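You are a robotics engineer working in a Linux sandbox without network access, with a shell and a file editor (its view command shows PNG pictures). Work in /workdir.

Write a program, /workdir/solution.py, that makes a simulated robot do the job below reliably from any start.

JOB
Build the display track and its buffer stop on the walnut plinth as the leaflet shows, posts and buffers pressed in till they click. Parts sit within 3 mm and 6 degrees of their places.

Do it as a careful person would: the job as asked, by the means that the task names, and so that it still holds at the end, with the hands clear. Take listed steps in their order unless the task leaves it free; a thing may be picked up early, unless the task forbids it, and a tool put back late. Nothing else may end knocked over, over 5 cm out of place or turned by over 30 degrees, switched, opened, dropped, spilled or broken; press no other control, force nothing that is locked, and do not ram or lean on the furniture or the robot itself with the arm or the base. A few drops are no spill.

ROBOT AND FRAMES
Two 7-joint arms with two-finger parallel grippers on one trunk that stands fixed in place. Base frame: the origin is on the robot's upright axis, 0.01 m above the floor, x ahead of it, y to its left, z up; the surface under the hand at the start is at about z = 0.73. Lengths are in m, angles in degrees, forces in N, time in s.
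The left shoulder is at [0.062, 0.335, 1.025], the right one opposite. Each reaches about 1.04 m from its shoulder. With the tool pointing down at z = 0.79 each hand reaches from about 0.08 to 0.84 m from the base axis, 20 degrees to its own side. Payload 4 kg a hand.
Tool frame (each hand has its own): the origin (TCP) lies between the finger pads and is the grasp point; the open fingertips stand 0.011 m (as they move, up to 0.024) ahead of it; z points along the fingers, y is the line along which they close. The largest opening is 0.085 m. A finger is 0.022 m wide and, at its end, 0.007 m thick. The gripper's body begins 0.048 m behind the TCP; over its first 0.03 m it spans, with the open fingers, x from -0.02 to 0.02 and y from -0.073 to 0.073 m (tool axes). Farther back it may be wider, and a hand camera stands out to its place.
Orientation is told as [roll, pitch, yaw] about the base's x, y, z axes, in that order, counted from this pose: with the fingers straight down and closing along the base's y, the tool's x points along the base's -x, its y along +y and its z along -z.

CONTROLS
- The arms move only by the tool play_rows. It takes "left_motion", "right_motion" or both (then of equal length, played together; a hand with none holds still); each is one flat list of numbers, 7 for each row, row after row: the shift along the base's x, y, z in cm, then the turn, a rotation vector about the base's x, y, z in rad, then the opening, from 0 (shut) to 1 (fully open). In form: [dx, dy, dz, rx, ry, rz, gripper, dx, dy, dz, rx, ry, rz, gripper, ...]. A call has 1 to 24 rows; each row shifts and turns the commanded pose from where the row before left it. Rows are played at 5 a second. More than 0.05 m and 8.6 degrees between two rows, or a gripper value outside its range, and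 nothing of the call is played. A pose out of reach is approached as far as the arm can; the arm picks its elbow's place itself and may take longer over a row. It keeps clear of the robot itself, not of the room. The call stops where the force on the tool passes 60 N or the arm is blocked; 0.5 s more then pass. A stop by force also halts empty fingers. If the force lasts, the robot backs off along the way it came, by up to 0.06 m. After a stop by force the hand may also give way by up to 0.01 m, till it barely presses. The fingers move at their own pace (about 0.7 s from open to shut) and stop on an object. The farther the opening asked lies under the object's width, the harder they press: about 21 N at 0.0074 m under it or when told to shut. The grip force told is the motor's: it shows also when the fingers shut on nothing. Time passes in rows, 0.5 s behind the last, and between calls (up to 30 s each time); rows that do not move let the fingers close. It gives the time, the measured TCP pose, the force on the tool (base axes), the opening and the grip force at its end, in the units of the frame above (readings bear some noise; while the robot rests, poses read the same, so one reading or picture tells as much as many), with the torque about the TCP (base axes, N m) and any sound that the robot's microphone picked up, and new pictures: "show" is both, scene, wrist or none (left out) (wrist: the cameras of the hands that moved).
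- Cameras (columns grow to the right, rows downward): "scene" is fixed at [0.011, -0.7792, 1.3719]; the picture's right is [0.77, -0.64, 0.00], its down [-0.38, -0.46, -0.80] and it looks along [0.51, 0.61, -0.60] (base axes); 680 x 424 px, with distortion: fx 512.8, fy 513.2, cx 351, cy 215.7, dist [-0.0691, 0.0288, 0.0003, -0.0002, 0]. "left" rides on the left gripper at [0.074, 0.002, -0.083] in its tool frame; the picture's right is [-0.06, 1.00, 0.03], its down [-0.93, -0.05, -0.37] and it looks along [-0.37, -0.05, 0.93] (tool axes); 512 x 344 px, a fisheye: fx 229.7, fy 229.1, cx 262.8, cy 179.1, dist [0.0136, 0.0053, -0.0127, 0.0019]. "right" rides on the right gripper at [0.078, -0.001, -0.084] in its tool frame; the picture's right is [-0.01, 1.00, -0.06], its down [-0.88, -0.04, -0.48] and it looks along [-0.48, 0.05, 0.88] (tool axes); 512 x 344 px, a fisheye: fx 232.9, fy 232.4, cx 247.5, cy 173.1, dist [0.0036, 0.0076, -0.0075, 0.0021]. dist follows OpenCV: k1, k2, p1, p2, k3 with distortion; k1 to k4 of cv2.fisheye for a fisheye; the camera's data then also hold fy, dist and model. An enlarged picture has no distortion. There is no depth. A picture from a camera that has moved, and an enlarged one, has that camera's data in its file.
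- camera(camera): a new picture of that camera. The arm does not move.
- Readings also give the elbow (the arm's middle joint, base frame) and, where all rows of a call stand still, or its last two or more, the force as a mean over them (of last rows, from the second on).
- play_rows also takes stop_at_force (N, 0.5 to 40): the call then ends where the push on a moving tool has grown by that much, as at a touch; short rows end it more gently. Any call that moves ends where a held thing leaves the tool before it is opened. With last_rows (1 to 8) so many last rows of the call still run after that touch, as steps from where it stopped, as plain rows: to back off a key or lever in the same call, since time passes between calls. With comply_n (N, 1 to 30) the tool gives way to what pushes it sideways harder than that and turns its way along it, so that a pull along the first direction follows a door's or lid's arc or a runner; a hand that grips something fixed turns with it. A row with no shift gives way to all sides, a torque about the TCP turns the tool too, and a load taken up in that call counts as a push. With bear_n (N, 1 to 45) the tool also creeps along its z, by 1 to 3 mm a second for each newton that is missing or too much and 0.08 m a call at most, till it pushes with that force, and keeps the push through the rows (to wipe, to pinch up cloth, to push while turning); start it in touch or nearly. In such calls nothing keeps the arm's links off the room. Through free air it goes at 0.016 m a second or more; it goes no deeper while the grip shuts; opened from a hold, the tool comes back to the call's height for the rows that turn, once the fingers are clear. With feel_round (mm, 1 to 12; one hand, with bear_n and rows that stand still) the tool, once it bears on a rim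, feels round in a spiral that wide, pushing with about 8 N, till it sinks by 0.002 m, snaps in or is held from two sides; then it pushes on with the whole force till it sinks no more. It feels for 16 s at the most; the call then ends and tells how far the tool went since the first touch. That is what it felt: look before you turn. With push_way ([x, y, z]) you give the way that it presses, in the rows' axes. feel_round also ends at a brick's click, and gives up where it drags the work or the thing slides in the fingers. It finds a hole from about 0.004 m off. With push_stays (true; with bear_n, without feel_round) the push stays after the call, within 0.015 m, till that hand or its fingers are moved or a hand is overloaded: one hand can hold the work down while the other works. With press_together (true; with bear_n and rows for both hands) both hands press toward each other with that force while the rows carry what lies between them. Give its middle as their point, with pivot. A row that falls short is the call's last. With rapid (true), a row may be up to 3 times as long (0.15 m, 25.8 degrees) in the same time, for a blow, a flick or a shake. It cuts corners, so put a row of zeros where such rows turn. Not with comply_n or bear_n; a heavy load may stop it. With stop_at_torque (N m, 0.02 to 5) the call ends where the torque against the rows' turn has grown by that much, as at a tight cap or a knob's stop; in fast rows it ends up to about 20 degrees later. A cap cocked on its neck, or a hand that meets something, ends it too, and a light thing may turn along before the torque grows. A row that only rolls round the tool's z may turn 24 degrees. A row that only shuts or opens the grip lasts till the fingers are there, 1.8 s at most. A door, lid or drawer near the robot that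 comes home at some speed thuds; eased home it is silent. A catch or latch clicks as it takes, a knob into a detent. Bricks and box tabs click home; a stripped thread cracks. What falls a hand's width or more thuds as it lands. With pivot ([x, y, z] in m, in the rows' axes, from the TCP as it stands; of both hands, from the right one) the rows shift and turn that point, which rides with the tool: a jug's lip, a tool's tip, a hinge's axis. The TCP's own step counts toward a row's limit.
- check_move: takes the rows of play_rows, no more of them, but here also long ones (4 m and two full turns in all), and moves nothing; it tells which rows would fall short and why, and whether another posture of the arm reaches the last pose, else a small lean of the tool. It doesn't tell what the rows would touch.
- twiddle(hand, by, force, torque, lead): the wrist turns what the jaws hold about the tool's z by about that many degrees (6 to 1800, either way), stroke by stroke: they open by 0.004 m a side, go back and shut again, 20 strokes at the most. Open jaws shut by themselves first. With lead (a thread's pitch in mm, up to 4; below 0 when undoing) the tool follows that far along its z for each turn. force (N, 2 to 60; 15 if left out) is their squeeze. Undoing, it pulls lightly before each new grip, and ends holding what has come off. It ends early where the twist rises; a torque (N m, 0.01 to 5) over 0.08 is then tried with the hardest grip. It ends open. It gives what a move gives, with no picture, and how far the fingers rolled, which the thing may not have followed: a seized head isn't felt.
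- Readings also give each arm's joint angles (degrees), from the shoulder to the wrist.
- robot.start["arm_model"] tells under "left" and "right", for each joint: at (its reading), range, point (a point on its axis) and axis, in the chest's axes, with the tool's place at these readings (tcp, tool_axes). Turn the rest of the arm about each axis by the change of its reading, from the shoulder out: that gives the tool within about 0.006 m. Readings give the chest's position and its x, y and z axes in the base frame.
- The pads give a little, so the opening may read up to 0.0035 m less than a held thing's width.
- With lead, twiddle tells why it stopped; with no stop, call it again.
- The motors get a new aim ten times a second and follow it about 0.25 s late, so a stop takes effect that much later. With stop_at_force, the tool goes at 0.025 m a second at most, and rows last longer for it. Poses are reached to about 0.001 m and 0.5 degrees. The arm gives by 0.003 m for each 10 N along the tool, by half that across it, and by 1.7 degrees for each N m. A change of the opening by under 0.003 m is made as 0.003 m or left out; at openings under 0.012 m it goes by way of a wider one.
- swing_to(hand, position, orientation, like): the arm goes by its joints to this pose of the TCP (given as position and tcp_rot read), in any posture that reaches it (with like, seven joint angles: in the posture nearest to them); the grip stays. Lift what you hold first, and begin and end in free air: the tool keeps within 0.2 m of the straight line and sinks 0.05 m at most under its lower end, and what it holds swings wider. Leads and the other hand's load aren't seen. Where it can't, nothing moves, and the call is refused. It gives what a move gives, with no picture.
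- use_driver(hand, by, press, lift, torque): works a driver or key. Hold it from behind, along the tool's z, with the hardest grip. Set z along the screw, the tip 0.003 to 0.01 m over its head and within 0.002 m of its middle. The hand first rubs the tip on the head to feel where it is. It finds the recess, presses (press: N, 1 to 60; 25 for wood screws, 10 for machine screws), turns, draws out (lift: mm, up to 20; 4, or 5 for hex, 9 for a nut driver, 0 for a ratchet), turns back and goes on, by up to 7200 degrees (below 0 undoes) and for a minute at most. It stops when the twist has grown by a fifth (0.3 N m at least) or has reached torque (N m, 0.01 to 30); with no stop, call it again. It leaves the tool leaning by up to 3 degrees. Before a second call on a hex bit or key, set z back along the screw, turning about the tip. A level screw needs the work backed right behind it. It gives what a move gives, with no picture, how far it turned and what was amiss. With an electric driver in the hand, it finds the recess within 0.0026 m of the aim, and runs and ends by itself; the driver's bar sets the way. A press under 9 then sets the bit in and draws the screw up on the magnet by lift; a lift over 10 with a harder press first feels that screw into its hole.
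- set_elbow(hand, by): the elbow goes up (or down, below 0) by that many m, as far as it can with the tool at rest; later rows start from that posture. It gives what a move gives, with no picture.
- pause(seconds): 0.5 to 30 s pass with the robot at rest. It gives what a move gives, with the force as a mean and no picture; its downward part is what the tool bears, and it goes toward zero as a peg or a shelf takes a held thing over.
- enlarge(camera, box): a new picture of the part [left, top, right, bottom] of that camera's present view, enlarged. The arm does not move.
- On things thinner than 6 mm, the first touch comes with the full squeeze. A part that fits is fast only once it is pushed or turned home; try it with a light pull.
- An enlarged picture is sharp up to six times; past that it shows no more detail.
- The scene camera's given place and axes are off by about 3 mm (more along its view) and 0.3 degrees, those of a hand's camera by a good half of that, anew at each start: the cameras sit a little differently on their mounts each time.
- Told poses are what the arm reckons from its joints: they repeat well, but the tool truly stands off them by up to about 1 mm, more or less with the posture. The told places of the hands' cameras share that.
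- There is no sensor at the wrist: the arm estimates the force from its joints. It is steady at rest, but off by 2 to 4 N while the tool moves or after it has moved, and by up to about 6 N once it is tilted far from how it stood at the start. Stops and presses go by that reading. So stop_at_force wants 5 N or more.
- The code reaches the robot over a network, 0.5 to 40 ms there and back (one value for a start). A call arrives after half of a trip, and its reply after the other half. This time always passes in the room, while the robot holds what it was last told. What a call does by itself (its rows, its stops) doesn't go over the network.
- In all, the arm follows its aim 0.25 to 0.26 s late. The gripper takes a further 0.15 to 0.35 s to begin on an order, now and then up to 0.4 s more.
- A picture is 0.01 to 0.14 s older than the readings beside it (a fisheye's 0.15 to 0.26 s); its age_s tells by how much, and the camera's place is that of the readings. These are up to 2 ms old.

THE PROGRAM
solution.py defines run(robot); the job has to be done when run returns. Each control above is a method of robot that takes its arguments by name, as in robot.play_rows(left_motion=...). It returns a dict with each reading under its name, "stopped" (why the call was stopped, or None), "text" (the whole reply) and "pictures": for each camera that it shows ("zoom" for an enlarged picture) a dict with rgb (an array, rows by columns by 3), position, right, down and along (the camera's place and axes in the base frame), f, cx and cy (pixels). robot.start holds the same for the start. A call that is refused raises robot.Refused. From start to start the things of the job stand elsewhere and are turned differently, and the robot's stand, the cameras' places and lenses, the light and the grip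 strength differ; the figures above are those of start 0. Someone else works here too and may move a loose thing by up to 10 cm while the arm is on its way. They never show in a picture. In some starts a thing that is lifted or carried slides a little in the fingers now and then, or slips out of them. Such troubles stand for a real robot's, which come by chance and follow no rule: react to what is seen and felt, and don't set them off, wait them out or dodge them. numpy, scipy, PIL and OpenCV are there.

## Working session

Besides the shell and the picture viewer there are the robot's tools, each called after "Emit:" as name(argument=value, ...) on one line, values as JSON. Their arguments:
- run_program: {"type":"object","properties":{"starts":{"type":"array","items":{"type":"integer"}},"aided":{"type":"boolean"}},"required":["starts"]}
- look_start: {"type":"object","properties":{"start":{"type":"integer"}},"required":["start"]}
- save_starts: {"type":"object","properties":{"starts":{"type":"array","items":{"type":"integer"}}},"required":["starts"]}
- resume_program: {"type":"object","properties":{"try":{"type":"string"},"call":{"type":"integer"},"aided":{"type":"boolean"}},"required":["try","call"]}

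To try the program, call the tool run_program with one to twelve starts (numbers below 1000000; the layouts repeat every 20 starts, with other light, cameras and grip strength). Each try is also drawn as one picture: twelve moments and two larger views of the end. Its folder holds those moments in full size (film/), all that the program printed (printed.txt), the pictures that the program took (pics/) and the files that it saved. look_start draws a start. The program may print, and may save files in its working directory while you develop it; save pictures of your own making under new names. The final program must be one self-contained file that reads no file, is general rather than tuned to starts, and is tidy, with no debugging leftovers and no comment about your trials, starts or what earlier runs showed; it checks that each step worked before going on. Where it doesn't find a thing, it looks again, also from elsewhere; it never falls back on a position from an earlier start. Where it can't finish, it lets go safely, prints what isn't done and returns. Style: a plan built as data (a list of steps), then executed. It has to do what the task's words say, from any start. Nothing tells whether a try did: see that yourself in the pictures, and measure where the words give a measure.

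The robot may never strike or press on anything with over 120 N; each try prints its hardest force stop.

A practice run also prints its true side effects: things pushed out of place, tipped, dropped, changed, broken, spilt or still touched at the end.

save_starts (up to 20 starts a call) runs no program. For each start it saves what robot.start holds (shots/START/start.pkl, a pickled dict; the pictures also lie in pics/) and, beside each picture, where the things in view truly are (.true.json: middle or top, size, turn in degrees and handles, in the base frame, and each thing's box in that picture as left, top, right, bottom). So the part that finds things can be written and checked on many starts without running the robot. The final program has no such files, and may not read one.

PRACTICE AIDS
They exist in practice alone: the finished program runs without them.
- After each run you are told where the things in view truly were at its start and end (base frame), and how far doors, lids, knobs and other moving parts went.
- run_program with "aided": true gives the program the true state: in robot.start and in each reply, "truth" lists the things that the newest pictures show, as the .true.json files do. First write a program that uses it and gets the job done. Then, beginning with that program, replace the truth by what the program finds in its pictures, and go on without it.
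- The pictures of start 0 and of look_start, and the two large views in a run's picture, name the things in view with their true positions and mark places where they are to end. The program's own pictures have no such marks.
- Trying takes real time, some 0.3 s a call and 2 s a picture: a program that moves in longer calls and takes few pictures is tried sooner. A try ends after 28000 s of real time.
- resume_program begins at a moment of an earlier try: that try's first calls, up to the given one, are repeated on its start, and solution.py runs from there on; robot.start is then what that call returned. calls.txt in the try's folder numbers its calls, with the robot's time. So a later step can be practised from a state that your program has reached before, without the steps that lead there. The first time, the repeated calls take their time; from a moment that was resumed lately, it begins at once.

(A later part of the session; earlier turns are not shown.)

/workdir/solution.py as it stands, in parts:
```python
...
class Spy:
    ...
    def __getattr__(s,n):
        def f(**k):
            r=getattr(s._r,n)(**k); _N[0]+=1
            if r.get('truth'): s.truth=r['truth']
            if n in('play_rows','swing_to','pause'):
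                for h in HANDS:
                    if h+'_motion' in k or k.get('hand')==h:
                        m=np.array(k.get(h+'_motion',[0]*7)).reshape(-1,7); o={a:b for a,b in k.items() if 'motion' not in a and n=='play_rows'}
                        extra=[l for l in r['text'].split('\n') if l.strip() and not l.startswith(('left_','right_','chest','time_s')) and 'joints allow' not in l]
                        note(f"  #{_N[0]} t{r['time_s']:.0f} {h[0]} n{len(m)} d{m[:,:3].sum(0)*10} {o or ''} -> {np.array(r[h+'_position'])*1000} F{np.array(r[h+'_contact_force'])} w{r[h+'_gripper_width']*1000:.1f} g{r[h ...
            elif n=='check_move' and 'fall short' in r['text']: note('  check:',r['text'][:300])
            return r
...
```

```bash
cd /workdir && grep -n -i "60 N\|passe\|overload" runs/057_start129/trace.txt | cut -c1-400
```

```text
406:  #321 t434 r n1 d[-0.09  0.77 -3.31]  -> [ 489.6 -246.   820.7] F[-1.5 -0.3 -0.5] w12.0 g75.1 J7 -60.9 | heard: snap stops so far: 1, the hardest at 60 N stopped in row 1 (right hand): the force on the tool passed its limit at 60 N (the readings are from after the stop); the commanded pose is now the measured one
408:  #322 t435 r n1 d[0.15 0.05 0.  ]  -> [ 489.6 -246.   820.7] F[-1.6 -0.1 -0.8] w12.0 g75.0 J7 -60.9 | stops so far: 1, the hardest at 60 N
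409:  #323 t436 r n1 d[0.15 0.05 0.  ]  -> [ 489.8 -246.   820.7] F[-3.   1.  -0.4] w12.0 g74.8 J7 -60.9 | stops so far: 1, the hardest at 60 N
410:  #324 t438 r n4 d[0. 0. 0.]  -> [ 490.1 -246.2  820.7] F[-1.2 -0.2 -0.8] w18.8 g0.0 J7 -60.9 | stops so far: 1, the hardest at 60 N
411:  #325 t439 r n6 d[-0.22 -0.64 44.99]  -> [ 489.6 -246.9  865. ] F[ 0.3  0.7 -0.9] w18.8 g0.1 J7 -64.8 | stops so far: 1, the hardest at 60 N
419:  #328 t446 r n24 d[-169.6  -253.1   115.81]  -> [ 319.6 -499.3  980.8] F[ 0.3  1.6 -1.5] w18.8 g0.0 J7 127.5 | stops so far: 1, the hardest at 60 N
420:  #329 t447 r n2 d[0. 0. 0.]  -> [ 319.7 -498.8  980.3] F[ 0.3  1.8 -1.5] w18.8 g0.0 J7 127.1 | stops so far: 1, the hardest at 60 N
421:  #330 t449 l n5 d[0. 0. 0.]  -> [ 354.3 -138.5  893.9] F[ 0.3 -1.6 -2.6] w35.6 g0.1 J7 -102.1 | stops so far: 1, the hardest at 60 N
422:  #332 t454 l n20 d[206.53 342.41 -82.21]  -> [561.4 203.6 811.2] F[-0.6 -0.1  0. ] w35.6 g0.1 J7 -161.7 | stops so far: 1, the hardest at 60 N
424:  #334 t455 l n2 d[ -2.66  -0.76 -16.55]  -> [558.3 202.5 794.4] F[-1.1  0.2  1.6] w35.6 g0.0 J7 -161.1 | stops so far: 1, the hardest at 60 N
425:  #335 t457 l n1 d[ -7.78   0.22 -28.26] {'stop_at_force': 8} -> [550.6 203.2 766. ] F[ 0.2 -0.8  0.9] w35.6 g0.1 J7 -159.8 | stops so far: 1, the hardest at 60 N
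426:  #336 t459 l n5 d[0. 0. 0.]  -> [550.6 203.1 766.1] F[ 0.2 -0.8  0.9] w22.4 g74.8 J7 -159.8 | stops so far: 1, the hardest at 60 N
427:  #337 t461 l n6 d[ 0.  0. 45.]  -> [551.3 202.9 811.4] F[-1.  -0.5  0.1] w22.4 g74.9 J7 -161.0 | stops so far: 1, the hardest at 60 N
428:  #338 t462 r n4 d[0. 0. 0.]  -> [ 319.7 -499.   980.4] F[ 0.6  1.1 -0.6] w30.0 g0.1 J7 127.2 | stops so far: 1, the hardest at 60 N
429:  #340 t466 l n14 d[ -40.98 -193.02   21.97]  -> [509.4  10.  832.9] F[-0.5  0.3  0.3] w22.4 g74.7 J7 -127.6 | stops so far: 1, the hardest at 60 N
430:  #342 t470 r n17 d[ 135.91  460.71 -123.84]  -> [455.9 -39.3 855.6] F[1.1 0.4 1.5] w30.0 g0.0 J7 79.0 | stops so far: 1, the hardest at 60 N
433:  #345 t471 r n2 d[  1.11   9.46 -10.91]  -> [456.7 -28.8 845.1] F[0.6 1.8 1.4] w30.0 g0.0 J7 81.1 | stops so far: 1, the hardest at 60 N
434:  #346 t472 r n1 d[  7.11  20.11 -20.53] {'stop_at_force': 8} -> [464.1  -8.5 824.4] F[0.7 1.9 1.5] w30.0 g0.1 J7 82.8 | stops so far: 1, the hardest at 60 N
435:  #347 t474 r n5 d[0. 0. 0.]  -> [464.   -8.4 824.5] F[0.3 2.4 2.3] w14.0 g74.1 J7 83.1 | stops so far: 1, the hardest at 60 N
436:  #348 t476 l n4 d[0. 0. 0.]  -> [509.4   9.8 832.8] F[-0.5  0.4  0.4] w34.4 g0.0 J7 -127.6 | stops so far: 1, the hardest at 60 N
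437:  #349 t478 l n6 d[10.97 29.63 32.04]  -> [520.5  39.3 865. ] F[-0.5  0.4 -1.5] w34.4 g0.1 J7 -128.8 | stops so far: 1, the hardest at 60 N
438:  #351 t482 l n18 d[-200.5   460.7   115.81]  -> [320.3 499.9 980.7] F[ 1.  -1.8  1.1] w34.4 g0.0 J7 -25.0 | stops so far: 1, the hardest at 60 N
439:  #353 t485 r n10 d[  63.69 -228.83   53.68]  -> [ 527.9 -238.1  878.3] F[ 1.1  0.8 -0.9] w14.0 g74.7 J7 17.3 | stops so far: 1, the hardest at 60 N
442:  #355 t486 r n4 d[  0.59   0.98 -16.25]  -> [ 528.5 -237.   861.9] F[0.1 0.6 0. ] w14.0 g74.2 J7 18.0 | stops so far: 1, the hardest at 60 N
445:  #357 t487 r n2 d[-0.15  0.   -3.37]  -> [ 528.6 -236.9  858.2] F[1.4 0.8 0.1] w14.0 g75.0 J7 18.2 | stops so far: 1, the hardest at 60 N
447:  #358 t488 r n2 d[-0.24 -0.1  -1.67]  -> [ 528.6 -237.   857.2] F[ 1.4  0.5 -0.2] w14.0 g74.4 J7 18.2 | stops so far: 1, the hardest at 60 N
449:  #359 t492 r n13 d[  0.06   0.   -24.63] {'stop_at_force': 7} -> [ 528.7 -237.   836.5] F[-0.1  0.6  0.6] w14.0 g74.5 J7 19.3 | stops so far: 1, the hardest at 60 N stopped in row 13 (right hand): FORCE's line, as far along as the tool got
451:  #360 t493 r n4 d[0. 0. 0.]  -> [ 528.7 -237.   836.5] F[0.1 0.3 0.1] w20.9 g0.2 J7 19.3 | stops so far: 1, the hardest at 60 N
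452:  #361 t495 r n6 d[-0.31 -0.09 45.  ]  -> [ 528.1 -236.8  881.9] F[ 1.7 -0.3 -1.1] w20.9 g0.1 J7 16.1 | stops so far: 1, the hardest at 60 N
467:  #363 t503 r n4 d[0. 0. 0.]  -> [ 528.  -236.9  881.7] F[ 1.8 -0.3 -1.2] w34.9 g0.1 J7 16.1 | stops so far: 1, the hardest at 60 N
468:  #365 t506 r n11 d[-164.55  -79.22  -68.24]  -> [ 363.  -316.3  813.1] F[ 0.1 -0.2 -1.5] w34.9 g0.0 J7 71.6 | stops so far: 1, the hardest at 60 N
470:  #367 t507 r n2 d[ -0.36  -0.35 -15.44]  -> [ 363.3 -316.3  797.8] F[-0.6  0.6 -1.6] w34.9 g0.1 J7 77.6 | stops so far: 1, the hardest at 60 N
471:  #368 t508 r n1 d[  1.51   1.31 -29.69] {'stop_at_force': 8} -> [ 364.2 -315.2  767.9] F[-0.3  0.7 -0.1] w34.9 g0.0 J7 83.3 | stops so far: 1, the hardest at 60 N
472:  #369 t510 r n5 d[0. 0. 0.]  -> [ 364.2 -315.2  768.1] F[-0.4  0.7  0.1] w19.6 g74.9 J7 83.3 | stops so far: 1, the hardest at 60 N
473:  #370 t512 r n6 d[ 0.  0. 45.]  -> [ 364.2 -315.4  813.8] F[ 1.1 -0.1 -0.5] w19.6 g41.7 J7 73.1 | stops so far: 1, the hardest at 60 N
474:  #371 t513 r n2 d[0. 0. 0.]  -> [ 364.2 -315.5  813.4] F[ 1.1 -0.2 -0.5] w19.6 g74.9 J7 73.2 | stops so far: 1, the hardest at 60 N
476:  #374 t516 r n13 d[ 38.95 363.22   6.79]  -> [403.3  47.8 819.6] F[ 0.1  0.5 -0.7] w19.6 g74.6 J7 -16.8 | stops so far: 1, the hardest at 60 N
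477:  #375 t521 r n19 d[ -0.15  -0.08 -54.41] {'stop_at_force': 6} -> [403.2  48.  768.4] F[ 0.3 -0.5 -0.4] w19.6 g74.9 J7 -14.0 | stops so far: 1, the hardest at 60 N stopped in row 19 (right hand): FORCE's line, as far along as the tool got
478:  #376 t522 r n4 d[0. 0. 0.]  -> [403.2  48.1 768.4] F[ 0.5 -0.3 -0.9] w33.2 g0.0 J7 -14.0 | stops so far: 1, the hardest at 60 N
479:  #377 t524 r n6 d[-2.67 -0.01 44.92]  -> [400.2  47.7 813.5] F[ 1.8 -0.6  0. ] w33.2 g0.1 J7 -17.0 | stops so far: 1, the hardest at 60 N
480:  #379 t526 r n8 d[-32.58  -6.79 170.97]  -> [368.4  40.4 984.1] F[ 0.9  0.4 -1.3] w33.2 g0.1 J7 -28.0 | stops so far: 1, the hardest at 60 N
481:  #380 t529 r n6 d[0. 0. 0.]  -> [368.5  40.4 984. ] F[ 0.9  0.4 -1.4] w85.3 g0.0 J7 -28.0 | stops so far: 1, the hardest at 60 N
485:  #384 t534 r n18 d[ -48.5  -540.4    -3.19]  -> [ 320.  -499.8  980.4] F[ 1.  -0.1 -0.6] w85.3 g0.0 J7 98.1 | stops so far: 1, the hardest at 60 N
486:  #385 t536 l n4 d[0. 0. 0.]  -> [320.3 499.9 980.7] F[0.5 0.  0.1] w34.4 g0.1 J7 -25.0 | stops so far: 1, the hardest at 60 N
487:  #387 t540 l n17 d[  72.59 -452.27 -168.66]  -> [392.4  46.5 812.2] F[ 0.1 -0.6 -0.2] w34.4 g0.1 J7 -157.4 | stops so far: 1, the hardest at 60 N
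489:  #389 t540 l n2 d[  2.09   0.04 -15.23]  -> [394.4  47.2 797.3] F[-0.2 -1.4  0.7] w34.4 g0.0 J7 -157.1 | stops so far: 1, the hardest at 60 N
490:  #390 t542 l n1 d[  2.91   0.46 -30.39] {'stop_at_force': 8} -> [397.3  47.6 767.1] F[-0.7 -1.6  1. ] w34.4 g0.1 J7 -155.9 | stops so far: 1, the hardest at 60 N
491:  #391 t544 l n5 d[0. 0. 0.]  -> [397.2  47.6 767.1] F[-0.7 -1.9  1.1] w19.6 g75.1 J7 -155.9 | stops so far: 1, the hardest at 60 N
492:  #392 t546 l n6 d[ 0.  0. 45.]  -> [396.9  47.3 812.7] F[-1.4 -0.9  0.8] w19.6 g74.2 J7 -157.6 | stops so far: 1, the hardest at 60 N
493:  #394 t550 l n17 d[ 174.61 -234.73   41.44]  -> [ 572.  -187.6  853.3] F[-1.6  0.  -0.7] w19.6 g74.2 J7 -108.8 | stops so far: 1, the hardest at 60 N
498:  #396 t552 l n4 d[ -0.63  -0.61 -18.73]  -> [ 571.7 -188.5  834.8] F[-0.8 -0.7  0.1] w19.6 g74.9 J7 -107.8 | stops so far: 1, the hardest at 60 N
502:  #399 t557 r n24 d[101.78 100.69 -30.71]  -> [ 421.5 -398.2  949.5] F[1.3 2.1 0.1] w85.3 g0.2 J7 -34.2 | stops so far: 1, the hardest at 60 N
503:  #400 t562 r n22 d[ 84.82  83.91 -25.59]  -> [ 505.  -314.4  923.5] F[0.4 1.8 1.3] w85.3 g0.1 J7 -107.2 | stops so far: 1, the hardest at 60 N
506:  #402 t565 r n7 d[0. 0. 0.]  -> [ 505.  -314.5  923.7] F[0.4 1.8 1.3] w0.0 g54.3 J7 -107.2 | stops so far: 1, the hardest at 60 N
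507:  #404 t570 r n20 d[ 66.13  20.25 -85.4 ]  -> [ 571.4 -294.9  838.6] F[1.2 2.4 0.1] w0.0 g55.0 J7 -64.3 | stops so far: 1, the hardest at 60 N
508:  #405 t571 r n5 d[ -0.35  15.76 -12.31]  -> [ 571.  -278.7  826.9] F[1.3 2.1 1.8] w0.0 g54.4 J7 -64.3 | stops so far: 1, the hardest at 60 N
509:  #406 t573 r n4 d[-0.39  7.7  -0.92] {'stop_at_force': 8} -> [ 570.9 -271.5  825.7] F[0.7 0.9 1.8] w0.0 g53.7 J7 -64.5 | stops so far: 1, the hardest at 60 N
510:  #407 t574 l n2 d[-0.96 -2.53 -0.37]  -> [ 570.7 -190.9  833.8] F[ 0.2 -0.1 -0.8] w19.6 g74.9 J7 -108.1 | stops so far: 1, the hardest at 60 N
512:  #408 t574 l n2 d[ 0.06 -2.14  0.63]  -> [ 570.8 -192.4  834.8] F[-0.5 -0.4  0. ] w19.6 g74.6 J7 -109.8 | stops so far: 1, the hardest at 60 N
514:  #409 t576 l n7 d[ 0.14 -6.16 -0.  ]  -> [ 571.7 -196.9  834.6] F[-1.7  3.2  0.8] w19.6 g75.3 J7 -111.0 | stops so far: 1, the hardest at 60 N
516:  #410 t577 l n2 d[0. 0. 0.]  -> [ 571.8 -197.   834.6] F[-1.5  3.1  0.7] w19.6 g74.9 J7 -111.0 | stops so far: 1, the hardest at 60 N
522:  #412 t578 r n1 d[-0.1   1.51 -0.1 ]  -> [ 570.4 -269.7  825.7] F[1.1 1.7 1.4] w0.0 g54.1 J7 -64.5 | stops so far: 1, the hardest at 60 N
524:  #413 t579 l n1 d[-0.23 -1.68  0.16]  -> [ 571.7 -197.8  835. ] F[-1.9  4.8  1.3] w19.6 g74.9 J7 -111.4 | stops so far: 1, the hardest at 60 N
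526:  #414 t580 r n1 d[ 0.42  1.47 -0.11]  -> [ 570.6 -269.7  825.9] F[-0.2 -0.4  1.3] w0.0 g65.0 J7 -64.6 | stops so far: 1, the hardest at 60 N
528:  #415 t580 l n1 d[-0.15 -1.81 -0.28]  -> [ 572.  -199.   834.9] F[-1.2  5.   0.5] w19.6 g74.6 J7 -110.8 | stops so far: 1, the hardest at 60 N
530:  #416 t581 r n1 d[ 0.28  1.69 -0.36]  -> [ 570.8 -269.5  825.9] F[-1.1 -3.5  1.8] w0.0 g64.6 J7 -64.7 | stops so far: 1, the hardest at 60 N
532:  #417 t582 l n1 d[-0.45 -1.95 -0.28]  -> [ 571.7 -199.6  835.2] F[-0.9  6.5  1.1] w19.6 g74.8 J7 -111.6 | stops so far: 1, the hardest at 60 N
534:  #418 t582 r n1 d[ 0.06  1.9  -0.38]  -> [ 570.9 -269.4  825.8] F[-2.4 -5.5  3.6] w0.0 g64.9 J7 -64.2 | stops so far: 1, the hardest at 60 N
536:  #419 t583 l n1 d[-0.24 -2.1  -0.59]  -> [ 572.3 -200.5  835.2] F[-2.5 10.1  2.6] w19.6 g75.4 J7 -111.9 | stops so far: 1, the hardest at 60 N
538:  #420 t584 r n1 d[-0.07  2.17 -0.33]  -> [ 571.3 -269.3  825.8] F[-1.9 -8.9  4.2] w0.0 g64.7 J7 -64.6 | stops so far: 1, the hardest at 60 N
540:  #421 t585 l n1 d[-0.85 -2.29 -0.68]  -> [ 572.4 -200.8  835.2] F[-1.6 12.   3.4] w19.6 g74.5 J7 -112.1 | stops so far: 1, the hardest at 60 N
542:  #422 t585 r n1 d[-0.62  2.46 -0.38]  -> [ 571.4 -269.1  825.8] F[ -1.8 -12.4   6.1] w0.0 g65.4 J7 -64.7 | stops so far: 1, the hardest at 60 N
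544:  #423 t586 r n1 d[-0.   -2.21  0.41]  -> [ 571.4 -269.2  825.8] F[-0.9 -9.5  3.8] w0.0 g64.9 J7 -64.7 | stops so far: 1, the hardest at 60 N
545:  #424 t587 l n1 d[0.5  1.51 0.41]  -> [ 572.5 -200.9  835.2] F[-1.4 10.7  2.3] w19.6 g74.9 J7 -112.1 | stops so far: 1, the hardest at 60 N
546:  #425 t588 r n1 d[-0.   -2.21  0.41]  -> [ 571.4 -269.3  825.8] F[-0.1 -6.4  3.3] w0.0 g65.2 J7 -64.6 | stops so far: 1, the hardest at 60 N
547:  #426 t588 l n1 d[0.5  1.51 0.41]  -> [ 572.5 -200.9  835.1] F[-1.2  8.2  1.8] w19.6 g74.9 J7 -111.9 | stops so far: 1, the hardest at 60 N
548:  #427 t589 r n1 d[-0.   -2.21  0.41]  -> [ 571.3 -269.4  825.8] F[ 1.1 -3.2  1.7] w0.0 g64.3 J7 -64.6 | stops so far: 1, the hardest at 60 N
549:  #428 t590 l n1 d[0.5  1.51 0.41]  -> [ 572.4 -200.9  835.1] F[-1.3  7.   1.7] w19.6 g74.7 J7 -111.7 | stops so far: 1, the hardest at 60 N
550:  #429 t590 r n1 d[-0.   -2.21  0.41]  -> [ 571.1 -269.7  825.9] F[ 2.1 -0.6  1.8] w0.0 g64.4 J7 -64.6 | stops so far: 1, the hardest at 60 N
551:  #430 t591 l n1 d[0.5  1.51 0.41]  -> [ 572.  -201.   835.2] F[-1.2  4.2  0.5] w19.6 g74.8 J7 -112.1 | stops so far: 1, the hardest at 60 N
552:  #431 t592 l n2 d[0. 0. 0.]  -> [ 571.9 -201.   835.2] F[-1.3  4.4  0.6] w19.6 g74.6 J7 -112.1 | stops so far: 1, the hardest at 60 N
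558:  #433 t593 r n1 d[-0.14  1.59 -0.12]  -> [ 570.6 -269.5  825.9] F[ 1.3 -3.1  1.7] w0.0 g64.8 J7 -64.6 | stops so far: 1, the hardest at 60 N
560:  #434 t594 l n1 d[-0.23 -1.65  0.07]  -> [ 571.9 -201.   835.2] F[-0.9  5.3  0.7] w19.6 g75.3 J7 -112.2 | stops so far: 1, the hardest at 60 N
562:  #435 t594 r n1 d[ 0.43  1.81 -0.14]  -> [ 570.8 -269.3  826. ] F[-0.9 -5.9  2.2] w0.0 g64.8 J7 -64.7 | stops so far: 1, the hardest at 60 N
564:  #436 t595 l n1 d[-0.28 -1.88  0.1 ]  -> [ 572.3 -201.   835.2] F[-2.   8.4  0.8] w19.6 g74.9 J7 -111.7 | stops so far: 1, the hardest at 60 N
566:  #437 t596 r n1 d[ 0.29  2.04 -0.25]  -> [ 571.1 -269.3  826. ] F[-1.1 -8.   4. ] w0.0 g64.4 J7 -64.8 | stops so far: 1, the hardest at 60 N
568:  #438 t596 l n1 d[-0.75 -2.2   0.07]  -> [ 572.7 -201.1  835.1] F[-2.8 12.2  1.7] w19.6 g74.4 J7 -112.2 | stops so far: 1, the hardest at 60 N
570:  #439 t597 r n1 d[-0.04  2.34 -0.29]  -> [ 571.5 -269.2  826.1] F[ -1.6 -11.    4.6] w0.0 g64.4 J7 -64.9 | stops so far: 1, the hardest at 60 N
572:  #440 t598 l n1 d[-1.37 -2.5   0.24]  -> [ 572.8 -201.2  835.2] F[-1.2 13.2  1.7] w19.6 g74.1 J7 -112.4 | stops so far: 1, the hardest at 60 N
574:  #441 t599 r n1 d[-0.53  2.66 -0.42]  -> [ 571.5 -269.1  826.2] F[ -1.2 -14.1   4.4] w0.0 g65.1 J7 -65.0 | stops so far: 1, the hardest at 60 N
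576:  #442 t599 l n1 d[-1.76 -2.84  0.18]  -> [ 572.7 -202.8  835.4] F[ 0.2 14.8  1.9] w19.6 g74.6 J7 -112.8 | stops so far: 1, the hardest at 60 N
578:  #443 t600 r n1 d[-0.67  3.03 -0.57]  -> [ 571.4 -268.5  826.2] F[ -1.9 -17.8   6.9] w0.0 g64.7 J7 -64.6 | stops so far: 1, the hardest at 60 N
580:  #444 t601 l n1 d[-1.79 -3.02 -0.01]  -> [ 573.  -204.5  835.2] F[ 2.  16.9  2.1] w19.6 g74.6 J7 -113.2 | heard: snap stops so far: 1, the hardest at 60 N
582:  #445 t601 r n1 d[ 0.16 -3.08  0.45]  -> [ 571.2 -268.7  826.1] F[ -1.3 -13.5   6. ] w0.0 g64.4 J7 -64.4 | stops so far: 1, the hardest at 60 N
583:  #446 t602 l n1 d[ 1.56  2.64 -0.16]  -> [ 572.6 -204.5  835. ] F[ 0.8 13.6  1.8] w19.6 g74.6 J7 -112.5 | stops so far: 1, the hardest at 60 N
584:  #447 t603 r n1 d[ 0.16 -3.08  0.45]  -> [ 571.1 -269.1  826.1] F[ -0.2 -10.5   4.1] w0.0 g64.6 J7 -64.5 | stops so far: 1, the hardest at 60 N
585:  #448 t604 l n1 d[ 1.56  2.64 -0.16]  -> [ 572.5 -204.8  835.1] F[ 0.8 10.1  1.3] w19.6 g74.5 J7 -112.7 | stops so far: 1, the hardest at 60 N
586:  #449 t604 r n1 d[ 0.16 -3.08  0.45]  -> [ 571.  -269.3  826. ] F[-0.8 -7.1  3.4] w0.0 g64.3 J7 -64.8 | stops so far: 1, the hardest at 60 N
587:  #450 t605 l n1 d[ 1.56  2.64 -0.16]  -> [ 572.4 -204.5  835. ] F[0.5 6.1 1.5] w19.6 g74.7 J7 -112.5 | stops so far: 1, the hardest at 60 N
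588:  #451 t606 r n1 d[ 0.16 -3.08  0.45]  -> [ 570.9 -269.5  826. ] F[-0.2 -2.7  1.4] w0.0 g64.2 J7 -64.8 | stops so far: 1, the hardest at 60 N
589:  #452 t606 l n1 d[ 1.56  2.64 -0.16]  -> [ 572.3 -204.8  835.1] F[-0.2  2.4  0.6] w19.6 g75.0 J7 -112.7 | stops so far: 1, the hardest at 60 N
< truncated lines 102-131 >
...J7 21.0 | stops so far: 1, the hardest at 60 N
664:  #505 t667 r n19 d[ -0.19   0.92 -55.06] {'stop_at_force': 6} -> [424.8  52.3 767.5] F[ 1.9 -1.4 -0.8] w19.6 g74.1 J7 22.9 | stops so far: 1, the hardest at 60 N stopped in row 19 (right hand): FORCE's line, as far along as the tool got
665:  #506 t669 r n4 d[0. 0. 0.]  -> [424.8  52.3 767.5] F[ 1.8 -1.2 -1. ] w33.6 g0.1 J7 22.9 | stops so far: 1, the hardest at 60 N
666:  #507 t670 r n6 d[ 2.8   1.43 44.89]  -> [428.4  53.9 812. ] F[ 0.1  0.  -0.3] w33.6 g0.1 J7 20.4 | stops so far: 1, the hardest at 60 N
667:  #509 t673 r n11 d[  76.75 -207.39  190.46]  -> [ 504.6 -153.1 1003.4] F[ 0.6  0.3 -0.4] w33.6 g0.0 J7 39.6 | stops so far: 1, the hardest at 60 N
668:  #510 t676 r n6 d[0. 0. 0.]  -> [ 504.3 -153.2 1002.7] F[ 0.6  0.2 -0.5] w85.3 g0.0 J7 39.7 | stops so far: 1, the hardest at 60 N
671:  #513 t678 r n8 d[-125.3   158.93  -19.37]  -> [379.2   6.5 983.6] F[ 1.7 -1.2 -0.2] w85.3 g0.1 J7 17.2 | stops so far: 1, the hardest at 60 N
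675:  #517 t684 r n17 d[ -59.2  -506.5    -2.79]  -> [ 320.7 -501.2  980.3] F[-0.1  0.8 -1.9] w85.3 g0.1 J7 87.5 | stops so far: 1, the hardest at 60 N
676:  #518 t686 l n4 d[0. 0. 0.]  -> [319.6 499.9 979.6] F[-1.2 -0.8  0.5] w34.0 g0.2 J7 -12.8 | stops so far: 1, the hardest at 60 N
677:  #520 t690 l n17 d[ 111.84 -439.5  -167.64]  -> [432.1  59.8 811.5] F[0.3 0.3 0.4] w34.0 g0.0 J7 -16.8 | stops so far: 1, the hardest at 60 N
679:  #522 t691 l n2 d[ -0.48  -2.09 -14.86]  -> [431.6  58.3 796.8] F[ 0.5 -0.7  1.7] w34.0 g0.1 J7 -16.4 | stops so far: 1, the hardest at 60 N
680:  #523 t692 l n1 d[ -2.43  -1.17 -29.63] {'stop_at_force': 8} -> [429.5  57.5 766.7] F[ 0.  -1.2  0.7] w34.0 g0.0 J7 -14.7 | stops so far: 1, the hardest at 60 N
681:  #524 t694 l n5 d[0. 0. 0.]  -> [429.5  57.5 766.7] F[-0.1 -1.2  0.8] w20.0 g74.7 J7 -14.7 | stops so far: 1, the hardest at 60 N
682:  #525 t696 l n6 d[ 0.  0. 45.]  -> [429.5  56.8 812.5] F[-0.2 -1.  -1.1] w20.0 g74.7 J7 -17.6 | stops so far: 1, the hardest at 60 N
683:  #527 t699 l n10 d[  82.2  -244.96   41.36]  -> [ 511.5 -188.3  853.6] F[-1.4 -0.2  0.1] w20.0 g74.4 J7 -103.1 | stops so far: 1, the hardest at 60 N
688:  #529 t700 l n4 d[ -0.67  -1.05 -19.25]  -> [ 510.8 -188.7  834.6] F[-0.7 -0.7 -0.3] w20.0 g74.6 J7 -101.7 | stops so far: 1, the hardest at 60 N
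692:  #532 t703 r n10 d[ 148.34  177.63 -104.23]  -> [ 468.  -322.9  876.6] F[1.  1.9 2. ] w85.3 g0.1 J7 86.0 | stops so far: 1, the hardest at 60 N
695:  #534 t706 r n7 d[0. 0. 0.]  -> [ 468.  -323.   876.6] F[1.1 2.  2.1] w0.0 g59.9 J7 86.0 | stops so far: 1, the hardest at 60 N
696:  #536 t711 r n24 d[ 43.71  24.35 -33.9 ]  -> [ 511.8 -299.3  842.9] F[ 1.   1.5 -0.1] w0.0 g60.0 J7 -26.0 | stops so far: 1, the hardest at 60 N
697:  #537 t713 r n5 d[ 5.46  3.04 -4.24]  -> [ 517.4 -296.   838.8] F[2.3 0.7 1.3] w0.0 g60.1 J7 -47.3 | stops so far: 1, the hardest at 60 N
698:  #538 t714 r n4 d[ -0.34  15.76 -12.31]  -> [ 516.9 -280.2  826.4] F[2.  2.  0.8] w0.0 g60.5 J7 -46.9 | stops so far: 1, the hardest at 60 N
699:  #539 t716 r n4 d[-0.22  7.85 -0.28] {'stop_at_force': 8} -> [ 516.1 -272.4  826.3] F[1.8 1.2 1.2] w0.0 g59.3 J7 -47.1 | stops so far: 1, the hardest at 60 N
700:  #540 t716 l n2 d[ 0.39 -3.4  -0.37]  -> [ 511.4 -191.7  833.7] F[-0.6  0.1 -0.3] w20.0 g75.1 J7 -102.7 | stops so far: 1, the hardest at 60 N
702:  #541 t717 l n2 d[-0.22 -2.4   0.54]  -> [ 510.7 -194.8  835.2] F[ 0.1  0.3 -0.1] w20.0 g74.9 J7 -103.3 | stops so far: 1, the hardest at 60 N
704:  #542 t719 l n5 d[ 0.1  -4.69  0.02]  -> [ 511.5 -197.5  835. ] F[-0.2  2.6  0.7] w20.0 g74.5 J7 -104.0 | stops so far: 1, the hardest at 60 N
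706:  #543 t720 l n2 d[0. 0. 0.]  -> [ 511.5 -197.5  835. ] F[-0.1  2.5  0.6] w20.0 g74.7 J7 -104.1 | stops so far: 1, the hardest at 60 N
712:  #545 t721 r n1 d[ 0.05  1.46 -0.07]  -> [ 515.9 -270.8  826.3] F[1.4 0.8 0.7] w0.0 g59.7 J7 -47.1 | stops so far: 1, the hardest at 60 N
714:  #546 t721 l n1 d[ 0.   -1.73 -0.03]  -> [ 511.7 -197.8  834.7] F[-1.1  5.2  1.2] w20.0 g74.4 J7 -104.2 | stops so far: 1, the hardest at 60 N
716:  #547 t722 r n1 d[ 0.25  1.45 -0.11]  -> [ 516.  -270.8  826.5] F[ 0.4 -1.   0.8] w0.0 g65.0 J7 -47.2 | stops so far: 1, the hardest at 60 N
718:  #548 t723 l n1 d[-0.22 -1.98  0.26]  -> [ 511.8 -198.3  834.8] F[-1.6  7.2  2. ] w20.0 g74.9 J7 -104.3 | stops so far: 1, the hardest at 60 N
720:  #549 t724 r n1 d[ 0.2   1.65 -0.33]  -> [ 516.9 -270.7  826.3] F[-0.8 -5.2  2.8] w0.0 g64.4 J7 -47.2 | stops so far: 1, the hardest at 60 N
722:  #550 t724 l n1 d[-0.42 -2.19  0.21]  -> [ 512.  -199.6  834.9] F[-0.6  7.8  0.9] w20.0 g74.8 J7 -105.0 | stops so far: 1, the hardest at 60 N
724:  #551 t725 r n1 d[-0.84  1.87 -0.15]  -> [ 517.  -270.6  826.4] F[ 0.3 -7.5  3.2] w0.0 g65.1 J7 -47.3 | stops so far: 1, the hardest at 60 N
726:  #552 t726 l n1 d[-0.75 -2.3   0.18]  -> [ 512.4 -200.5  834.9] F[-1.3 10.9  1.3] w20.0 g75.0 J7 -105.1 | stops so far: 1, the hardest at 60 N
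728:  #553 t726 r n1 d[-1.14  2.13 -0.26]  -> [ 517.1 -270.5  826.4] F[ 2.1 -9.1  3. ] w0.0 g64.8 J7 -47.6 | stops so far: 1, the hardest at 60 N
730:  #554 t727 l n1 d[-1.11 -2.46  0.3 ]  -> [ 512.  -200.9  834.5] F[-1.1 13.2  1.5] w20.0 g74.7 J7 -104.8 | stops so far: 1, the hardest at 60 N
732:  #555 t728 r n1 d[-1.41  2.42 -0.24]  -> [ 517.  -270.5  826.4] F[  2.8 -11.8   2.7] w0.0 g64.4 J7 -47.1 | stops so far: 1, the hardest at 60 N
734:  #556 t729 r n1 d[ 0.71 -2.28  0.29]  -> [ 516.9 -270.6  826.3] F[ 1.8 -8.7  3. ] w0.0 g64.4 J7 -46.6 | stops so far: 1, the hardest at 60 N
735:  #557 t729 l n1 d[ 0.64  1.81 -0.23]  -> [ 511.6 -201.1  834.8] F[-0.7  9.8  1.3] w20.0 g74.5 J7 -104.9 | stops so far: 1, the hardest at 60 N
736:  #558 t730 r n1 d[ 0.71 -2.28  0.29]  -> [ 516.8 -270.7  826.3] F[ 2.3 -5.9  3.3] w0.0 g64.8 J7 -46.7 | stops so far: 1, the hardest at 60 N
737:  #559 t731 l n1 d[ 0.64  1.81 -0.23]  -> [ 511.6 -201.   834.7] F[-1.1  7.5  1.2] w20.0 g74.9 J7 -104.6 | stops so far: 1, the hardest at 60 N
738:  #560 t732 r n1 d[ 0.71 -2.28  0.29]  -> [ 516.9 -270.8  826.3] F[ 1.5 -3.3  1.5] w0.0 g64.9 J7 -47.0 | stops so far: 1, the hardest at 60 N
739:  #561 t732 l n1 d[ 0.64  1.81 -0.23]  -> [ 511.4 -201.   834.7] F[0.5 4.9 0.7] w20.0 g74.6 J7 -104.4 | stops so far: 1, the hardest at 60 N
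740:  #562 t733 r n1 d[ 0.71 -2.28  0.29]  -> [ 516.7 -271.   826.4] F[0.8 0.1 1.3] w0.0 g65.2 J7 -47.0 | stops so far: 1, the hardest at 60 N
741:  #563 t734 l n1 d[ 0.64  1.81 -0.23]  -> [ 511.4 -201.2  834.8] F[0.6 1.7 0.9] w20.0 g74.1 J7 -104.6 | stops so far: 1, the hardest at 60 N
742:  #564 t734 l n2 d[0. 0. 0.]  -> [ 511.4 -201.2  834.8] F[0.6 1.9 1. ] w20.0 g74.9 J7 -104.6 | stops so far: 1, the hardest at 60 N
748:  #566 t735 r n1 d[-0.05  1.53 -0.08]  -> [ 516.8 -270.7  826.4] F[ 0.4 -2.1  1.1] w0.0 g64.2 J7 -47.1 | stops so far: 1, the hardest at 60 N
750:  #567 t736 l n1 d[ 0.03 -1.69  0.  ]  -> [ 511.6 -201.3  834.8] F[-0.8  5.2  1.6] w20.0 g74.6 J7 -104.9 | stops so far: 1, the hardest at 60 N
752:  #568 t737 r n1 d[-0.23  1.71 -0.07]  -> [ 516.9 -270.9  826.4] F[-0.1 -4.2  1.3] w0.0 g65.0 J7 -47.2 | stops so far: 1, the hardest at 60 N
754:  #569 t738 l n1 d[-0.21 -1.9   0.05]  -> [ 511.7 -201.3  834.9] F[-1.4  8.5  1.9] w20.0 g74.1 J7 -105.2 | stops so far: 1, the hardest at 60 N
756:  #570 t738 r n1 d[-0.38  1.98 -0.05]  -> [ 517.1 -270.9  826.4] F[ 2.3 -6.2  3.1] w0.0 g65.3 J7 -47.5 | stops so far: 1, the hardest at 60 N
758:  #571 t739 l n1 d[-0.36 -2.18 -0.04]  -> [ 511.7 -201.3  834.6] F[-3.4 12.4  2.5] w20.0 g74.8 J7 -104.9 | stops so far: 1, the hardest at 60 N
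760:  #572 t740 r n1 d[-0.65  2.27 -0.03]  -> [ 517.2 -270.8  826.3] F[ 1.6 -9.5  3.1] w0.0 g64.6 J7 -47.4 | stops so far: 1, the hardest at 60 N
762:  #573 t740 l n1 d[-0.45 -2.56  0.21]  -> [ 512.4 -201.4  834.7] F[-3.1 14.7  2. ] w20.0 g74.5 J7 -105.0 | stops so far: 1, the hardest at 60 N
764:  #574 t741 r n1 d[-0.86  2.62 -0.03]  -> [ 517.3 -270.7  826.4] F[  2.  -13.    1.7] w0.0 g64.9 J7 -47.1 | stops so far: 1, the hardest at 60 N
766:  #575 t742 l n1 d[-1.25 -2.9   0.19]  -> [ 512.2 -202.2  834.6] F[-2.8 18.1  2.4] w20.0 g75.1 J7 -104.7 | stops so far: 1, the hardest at 60 N
768:  #576 t742 r n1 d[-1.09  2.97 -0.07]  -> [ 517.3 -270.7  826.3] F[  4.  -17.2   3.8] w0.0 g64.9 J7 -47.2 | stops so far: 1, the hardest at 60 N
770:  #577 t743 l n1 d[-1.23 -3.26  0.27]  -> [ 512.1 -204.3  834.7] F[-2.5 20.2  2.9] w20.0 g74.8 J7 -105.4 | stops so far: 1, the hardest at 60 N
772:  #578 t744 r n1 d[-1.31  3.44 -0.01]  -> [ 516.7 -269.9  826.5] F[  4.5 -20.4   4.6] w0.0 g65.0 J7 -46.5 | heard: snap stops so far: 1, the hardest at 60 N
774:  #579 t745 r n2 d[ 1.14 -3.85  0.09]  -> [ 516.7 -270.4  826.4] F[  3.7 -16.1   3.6] w0.0 g65.3 J7 -46.5 | stops so far: 1, the hardest at 60 N
775:  #580 t746 l n1 d[ 0.89  2.85 -0.17]  -> [ 511.9 -205.6  834.2] F[-1.7 14.3  2.1] w20.0 g74.9 J7 -105.0 | stops so far: 1, the hardest at 60 N
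776:  #581 t746 r n2 d[ 1.14 -3.85  0.09]  -> [ 516.8 -270.3  826.4] F[  2.2 -11.5   3.3] w0.0 g65.2 J7 -46.9 | stops so far: 1, the hardest at 60 N
777:  #582 t747 l n1 d[ 0.89  2.85 -0.17]  -> [ 512.  -205.4  834.2] F[0.2 8.9 0.5] w20.0 g74.8 J7 -105.3 | stops so far: 1, the hardest at 60 N
778:  #583 t748 r n2 d[ 1.14 -3.85  0.09]  -> [ 516.7 -270.4  826.4] F[ 0.9 -6.9  3.4] w0.0 g64.7 J7 -46.9 | stops so far: 1, the hardest at 60 N
779:  #584 t749 l n1 d[ 0.89  2.85 -0.17]  -> [ 512.  -205.4  834.2] F[ 0.9  4.3 -0.2] w20.0 g74.9 J7 -105.0 | stops so far: 1, the hardest at 60 N
780:  #585 t750 r n2 d[ 1.14 -3.85  0.09]  -> [ 516.2 -270.7  826.4] F[ 0.8 -2.1  2.7] w0.0 g64.4 J7 -46.9 | stops so far: 1, the hardest at 60 N
781:  #586 t750 l n1 d[ 0.89  2.85 -0.17]  -> [ 511.6 -205.4  834.3] F[ 0.7  0.7 -1.4] w20.0 g74.5 J7 -105.1 | stops so far: 1, the hardest at 60 N
782:  #587 t753 r n8 d[  1.07 -50.45  27.76]  -> [ 518.  -319.7  853.9] F[2.6 1.6 1.3] w0.0 g59.1 J7 -49.0 | stops so far: 1, the hardest at 60 N
783:  #588 t754 l n4 d[0. 0. 0.]  -> [ 511.7 -205.9  834.7] F[ 0.3 -1.5  0.7] w27.2 g0.1 J7 -105.2 | stops so far: 1, the hardest at 60 N
784:  #589 t756 l n6 d[-0.41 11.98 43.38]  -> [ 510.6 -193.6  877.9] F[ 0.1 -1.3 -0.7] w27.2 g0.0 J7 -105.3 | stops so far: 1, the hardest at 60 N
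785:  #591 t762 l n24 d[-190.6   693.6   102.91]  -> [318.8 499.6 981.4] F[-0.3 -1.5 -0.5] w27.2 g0.1 J7 -19.3 | stops so far: 1, the hardest at 60 N
786:  #593 t764 r n9 d[-26.8   79.11  26.3 ]  -> [ 491.5 -240.3  880.7] F[ 0.8 -0.7 -0.6] w0.0 g59.4 J7 -110.3 | stops so far: 1, the hardest at 60 N
787:  #594 t765 r n2 d[ -0.3   -0.29 -10.5 ]  -> [ 491.  -240.9  869.6] F[ 0.8 -0.2 -0.4] w0.0 g59.4 J7 -110.7 | stops so far: 1, the hardest at 60 N
788:  #595 t768 r n16 d[  0.   0. -30.] {'stop_at_force': 6} -> [ 491.  -241.   854.1] F[1.5 0.3 0.7] w0.0 g59.5 J7 -123.8 | stops so far: 1, the hardest at 60 N stopped in row 11 (right hand): FORCE's line, as far along as the tool got
789:  #596 t768 r n1 d[ 0.   0.  -1.4]  -> [ 491.1 -240.8  854.1] F[1.4 0.9 2.1] w0.0 g59.3 J7 -125.0 | stops so far: 1, the hardest at 60 N
791:  #597 t769 r n1 d[-0.12 -0.23 -1.61]  -> [ 491.1 -240.8  854.1] F[0.6 0.2 7. ] w0.0 g64.7 J7 -126.5 | stops so far: 1, the hardest at 60 N
793:  #598 t770 r n1 d[-0.13 -0.26 -1.85]  -> [ 491.1 -240.8  854.1] F[ 0.1  1.3 11.1] w0.0 g64.9 J7 -127.6 | stops so far: 1, the hardest at 60 N
795:  #599 t770 r n1 d[-0.15 -0.3  -2.13]  -> [ 491.4 -240.7  854. ] F[-1.5  1.2 15.4] w0.0 g65.0 J7 -127.5 | stops so far: 1, the hardest at 60 N
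797:  #600 t771 r n1 d[-0.52 -0.46 -2.43]  -> [ 491.2 -240.6  854. ] F[-0.4  2.2 18.8] w0.0 g65.1 J7 -127.7 | stops so far: 1, the hardest at 60 N
799:  #601 t772 r n1 d[-0.37 -0.65 -2.8 ]  -> [ 491.1 -240.6  853.9] F[-1.1  2.9 25.1] w0.0 g64.9 J7 -127.8 | stops so far: 1, the hardest at 60 N
801:  #602 t772 r n1 d[-0.31 -0.75 -3.2 ]  -> [ 491.  -240.6  853.9] F[-2.4  2.4 31.3] w0.0 g64.3 J7 -127.9 | stops so far: 1, the hardest at 60 N
803:  #603 t773 r n1 d[-0.24 -0.86 -3.68]  -> [ 491.3 -240.7  853.8] F[-5.3  3.5 40.3] w0.0 g64.8 J7 -127.5 | stops so far: 1, the hardest at 60 N
805:  #604 t774 r n3 d[0.92 1.76 9.4 ]  -> [ 490.9 -240.6  853.9] F[-1.1  2.9 21.6] w0.0 g64.2 J7 -128.1 | stops so far: 1, the hardest at 60 N
806:  #605 t776 r n3 d[0.92 1.76 9.4 ]  -> [ 490.8 -240.7  854. ] F[2.  1.6 0.9] w0.0 g59.8 J7 -128.1 | stops so far: 1, the hardest at 60 N
807:  #606 t777 r n3 d[ 0.  0. 30.]  -> [ 490.6 -240.3  883.7] F[ 0.9 -0.8 -0.7] w0.0 g59.2 J7 -126.3 | stops so far: 1, the hardest at 60 N
823:  #608 t785 r n5 d[0. 0. 0.]  -> [ 490.6 -240.3  883.5] F[ 1.1 -0.8 -0.6] w28.0 g0.0 J7 -126.3 | stops so far: 1, the hardest at 60 N
824:  #610 t791 r n23 d[-77.21 -55.82 -61.4 ]  -> [ 412.7 -296.4  821.7] F[-1.1  0.3 -0.2] w28.0 g0.0 J7 -22.2 | stops so far: 1, the hardest at 60 N
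826:  #612 t792 r n2 d[ -0.1   -0.18 -15.03]  -> [ 413.3 -296.3  806.7] F[ 1.5 -1.2 -0.4] w28.0 g0.0 J7 -24.8 | stops so far: 1, the hardest at 60 N
827:  #613 t793 r n1 d[  0.17   0.03 -29.63] {'stop_at_force': 8} -> [ 412.7 -296.6  777.1] F[ 0.5  0.  -0.9] w28.0 g0.1 J7 -28.6 | stops so far: 1, the hardest at 60 N
828:  #614 t795 r n5 d[0. 0. 0.]  -> [ 412.8 -296.6  777.2] F[ 0.5  0.2 -0.7] w14.0 g74.5 J7 -28.6 | stops so far: 1, the hardest at 60 N
829:  #615 t797 r n6 d[ 0.  0. 45.]  -> [ 413.4 -296.5  822.2] F[ 1.6 -1.3 -1.6] w14.0 g74.7 J7 -22.9 | stops so far: 1, the hardest at 60 N
830:  #617 t800 r n13 d[128.52  58.8   70.25]  -> [ 541.1 -237.9  892.2] F[ 0.3 -1.  -0.5] w14.0 g74.5 J7 -20.8 | stops so far: 1, the hardest at 60 N
835:  #619 t802 r n4 d[  0.24  -0.41 -17.35]  -> [ 542.5 -237.9  874.8] F[ 0.4  0.3 -1. ] w14.0 g74.5 J7 -22.1 | stops so far: 1, the hardest at 60 N
840:  #621 t803 r n2 d[-0.22 -0.29 -2.96]  -> [ 542.  -239.   871.8] F[ 1.2  0.  -1.1] w14.0 g74.9 J7 -22.3 | stops so far: 1, the hardest at 60 N
842:  #622 t804 r n2 d[ 0.28  0.8  -1.96]  -> [ 542.2 -237.9  869.6] F[ 0.4 -1.1 -0.7] w14.0 g74.1 J7 -22.4 | stops so far: 1, the hardest at 60 N
844:  #623 t806 r n8 d[ -0.02  -0.05 -14.76] {'stop_at_force': 7} -> [ 542.3 -237.3  859.3] F[ 1.9 -0.2  5.4] w14.0 g74.2 J7 -23.2 | stops so far: 1, the hardest at 60 N
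846:  #624 t808 r n4 d[0. 0. 0.]  -> [ 542.2 -237.3  859.3] F[ 2.  -0.5 -0.5] w21.1 g0.1 J7 -23.2 | stops so far: 1, the hardest at 60 N
847:  #625 t810 r n6 d[-0.42  0.09 45.  ]  -> [ 541.5 -237.6  900.4] F[ 1.4 -0.1 -1. ] w21.1 g0.0 J7 -20.8 | stops so far: 1, the hardest at 60 N
853:  #627 t811 l n1 d[0. 0. 0.]  -> [319.  499.  981.4] F[-0.6 -1.3 -0.1] w27.2 g0.1 J7 -19.3 | stops so far: 1, the hardest at 60 N
854:  #628 t811 r n1 d[0. 0. 0.]  -> [ 541.5 -237.6  900.3] F[ 1.4 -0.2 -1. ] w21.1 g0.0 J7 -20.8 | stops so far: 1, the hardest at 60 N
855:  #630 t814 r n13 d[-221.5  -262.4    80.51]  -> [ 320.5 -500.7  981.1] F[-0.2  0.5 -0.8] w21.1 g0.1 J7 54.0 | stops so far: 1, the hardest at 60 N
```

```bash
cd /workdir && sed -n 384,406p runs/057_start129/trace.txt | grep -v "^bear" | cut -c1-170; sed -i "s/and 'joints allow' not in l\]/and 'joints allow' not in l and not l.startswith('stops so far')]/" dev/trace.py; sed -n 1,32p src/65_scout.py
```

```text
  #310 t426 r n2 d[ 0.2  -0.83 -1.26]  -> [ 489.5 -246.1  832.3] F[ 0.5  0.5 -1.1] w12.0 g74.8 J7 -61.6 | 
lined 13.01936575694344 [-0.35 -0.25 13.17  2.05 -1.31  2.6 ]
  #311 t426 r n2 d[ 0.33  0.25 -2.15]  -> [ 489.5 -245.8  830.1] F[-0.3  0.5 -1. ] w12.0 g75.2 J7 -61.4 | 
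lined 11.01936575694344 [-0.35  0.05 10.97  2.05 -1.31  4.35]
  #312 t428 r n8 d[  0.04  -0.   -14.98] {'stop_at_force': 7} -> [ 489.9 -245.9  828.8] F[-0.3  0.3 -0.3] w12.0 g74.3 J7 -61.4 | stopped in row 4 (right hand): FORCE's li
missing 9.675705975617346
  #313 t428 r n1 d[ 0.   0.  -1.4]  -> [ 489.9 -245.9  828.8] F[-0.6  0.2  1.9] w12.0 g74.7 J7 -61.4 | 
  #314 t429 r n1 d[ 0.    0.   -1.61]  -> [ 490.  -246.   828.6] F[-1.5 -0.1  5.9] w12.0 g74.3 J7 -61.4 | 
  #315 t430 r n1 d[-0.11  0.12 -1.82]  -> [ 490.2 -246.   828.6] F[-2.9 -1.5  9.1] w12.0 g74.7 J7 -61.5 | 
  #316 t431 r n1 d[-0.36  0.13 -2.09]  -> [ 490.1 -246.2  827.1] F[-2.4 -2.4  9.1] w12.0 g74.7 J7 -61.4 | 
  #317 t431 r n1 d[-0.3   0.38 -2.18]  -> [ 490.  -245.9  826.3] F[-3.6 -2.3 13.1] w12.0 g74.4 J7 -61.5 | 
  #318 t432 r n1 d[-0.23  0.1  -2.39]  -> [ 490.1 -245.9  826. ] F[-4.3 -2.8 16. ] w12.0 g75.2 J7 -61.5 | 
  #319 t433 r n1 d[-0.38  0.12 -2.7 ]  -> [ 489.6 -246.2  824.8] F[-5.1 -3.1 21.8] w12.0 g74.3 J7 -61.0 | 
  #320 t433 r n1 d[ 0.13  0.47 -2.93]  -> [ 489.8 -246.4  824.4] F[-6.5 -4.2 26.3] w12.0 g74.5 J7 -60.8 | 
  #321 t434 r n1 d[-0.09  0.77 -3.31]  -> [ 489.6 -246.   820.7] F[-1.5 -0.3 -0.5] w12.0 g75.1 J7 -60.9 | heard: snap stops so far: 1, the hardest at 60 N stopped in row 
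# --------------------------------------------------------------------------
# Moving about and finding things
# --------------------------------------------------------------------------

ROUGH_TABLE = Thing("table", Shape().block((300, 760), (-400, 400), (-200, 0)), frame((0, 0, 0.735)))
OVERVIEWS = [(0.38, 0.22, 15), (0.42, 0.16, 25), (0.34, 0.3, 5)]
CALIBRATION_POSES = [(0, 0.09, 0.08, 0, -20, 20), (-0.02, 0.07, 0.09, -25, 0, 100),
                     (-0.02, 0.09, 0.09, 15, 0, 100), (-0.04, 0.07, 0.11, 0, -10, 170)]
SEARCH_SPOTS = [(0.12, 0), (0.14, -0.31), (0.36, -0.31), (0.14, 0.33), (0.36, 0.33), (0.28, 0), (0.25, 0.55)]
POOR_FIT, FAIR_FIT, GOOD_FIT, SURE_FIT, CLEAR_FIT = 0.33, 0.37, 0.45, 0.54, 0.62
SIGHT_LINES = np.array([(0.03, 0, 0.33), (-0.1, 0.1, 0.27), (-0.1, -0.1, 0.27), (0.1, 0.05, 0.25), (-0.16, 0, 0.22)])


class Scout:
    """Moves both arms through free air, and keeps the bench up to date with what their cameras find."""

    def __init__(self, robot):
        self.arms = [Arm(robot, hand) for hand in HANDS]
        self.bench = None

    def other(self, arm):
        return self.arms[arm is self.arms[0]]

    def room_for(self, arm):
        other = self.other(arm)
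        return self.bench.room(extra=other.body(other.pose, other.width) + other.carried(other.pose))

    def follow_route(self, arm, goal):
        arm.aim = shifted(arm.aim, arm.pose[:3, 3] - arm.aim[:3, 3])
        poses = next(filter(arm.can_follow, itertools.islice(routes(arm, self.room_for(arm), goal), 12)), None)
        return poses is not None and arm.move(*poses) and np.all(np.less(apart(arm.pose, goal), (5 * MM, 2.5)))
```

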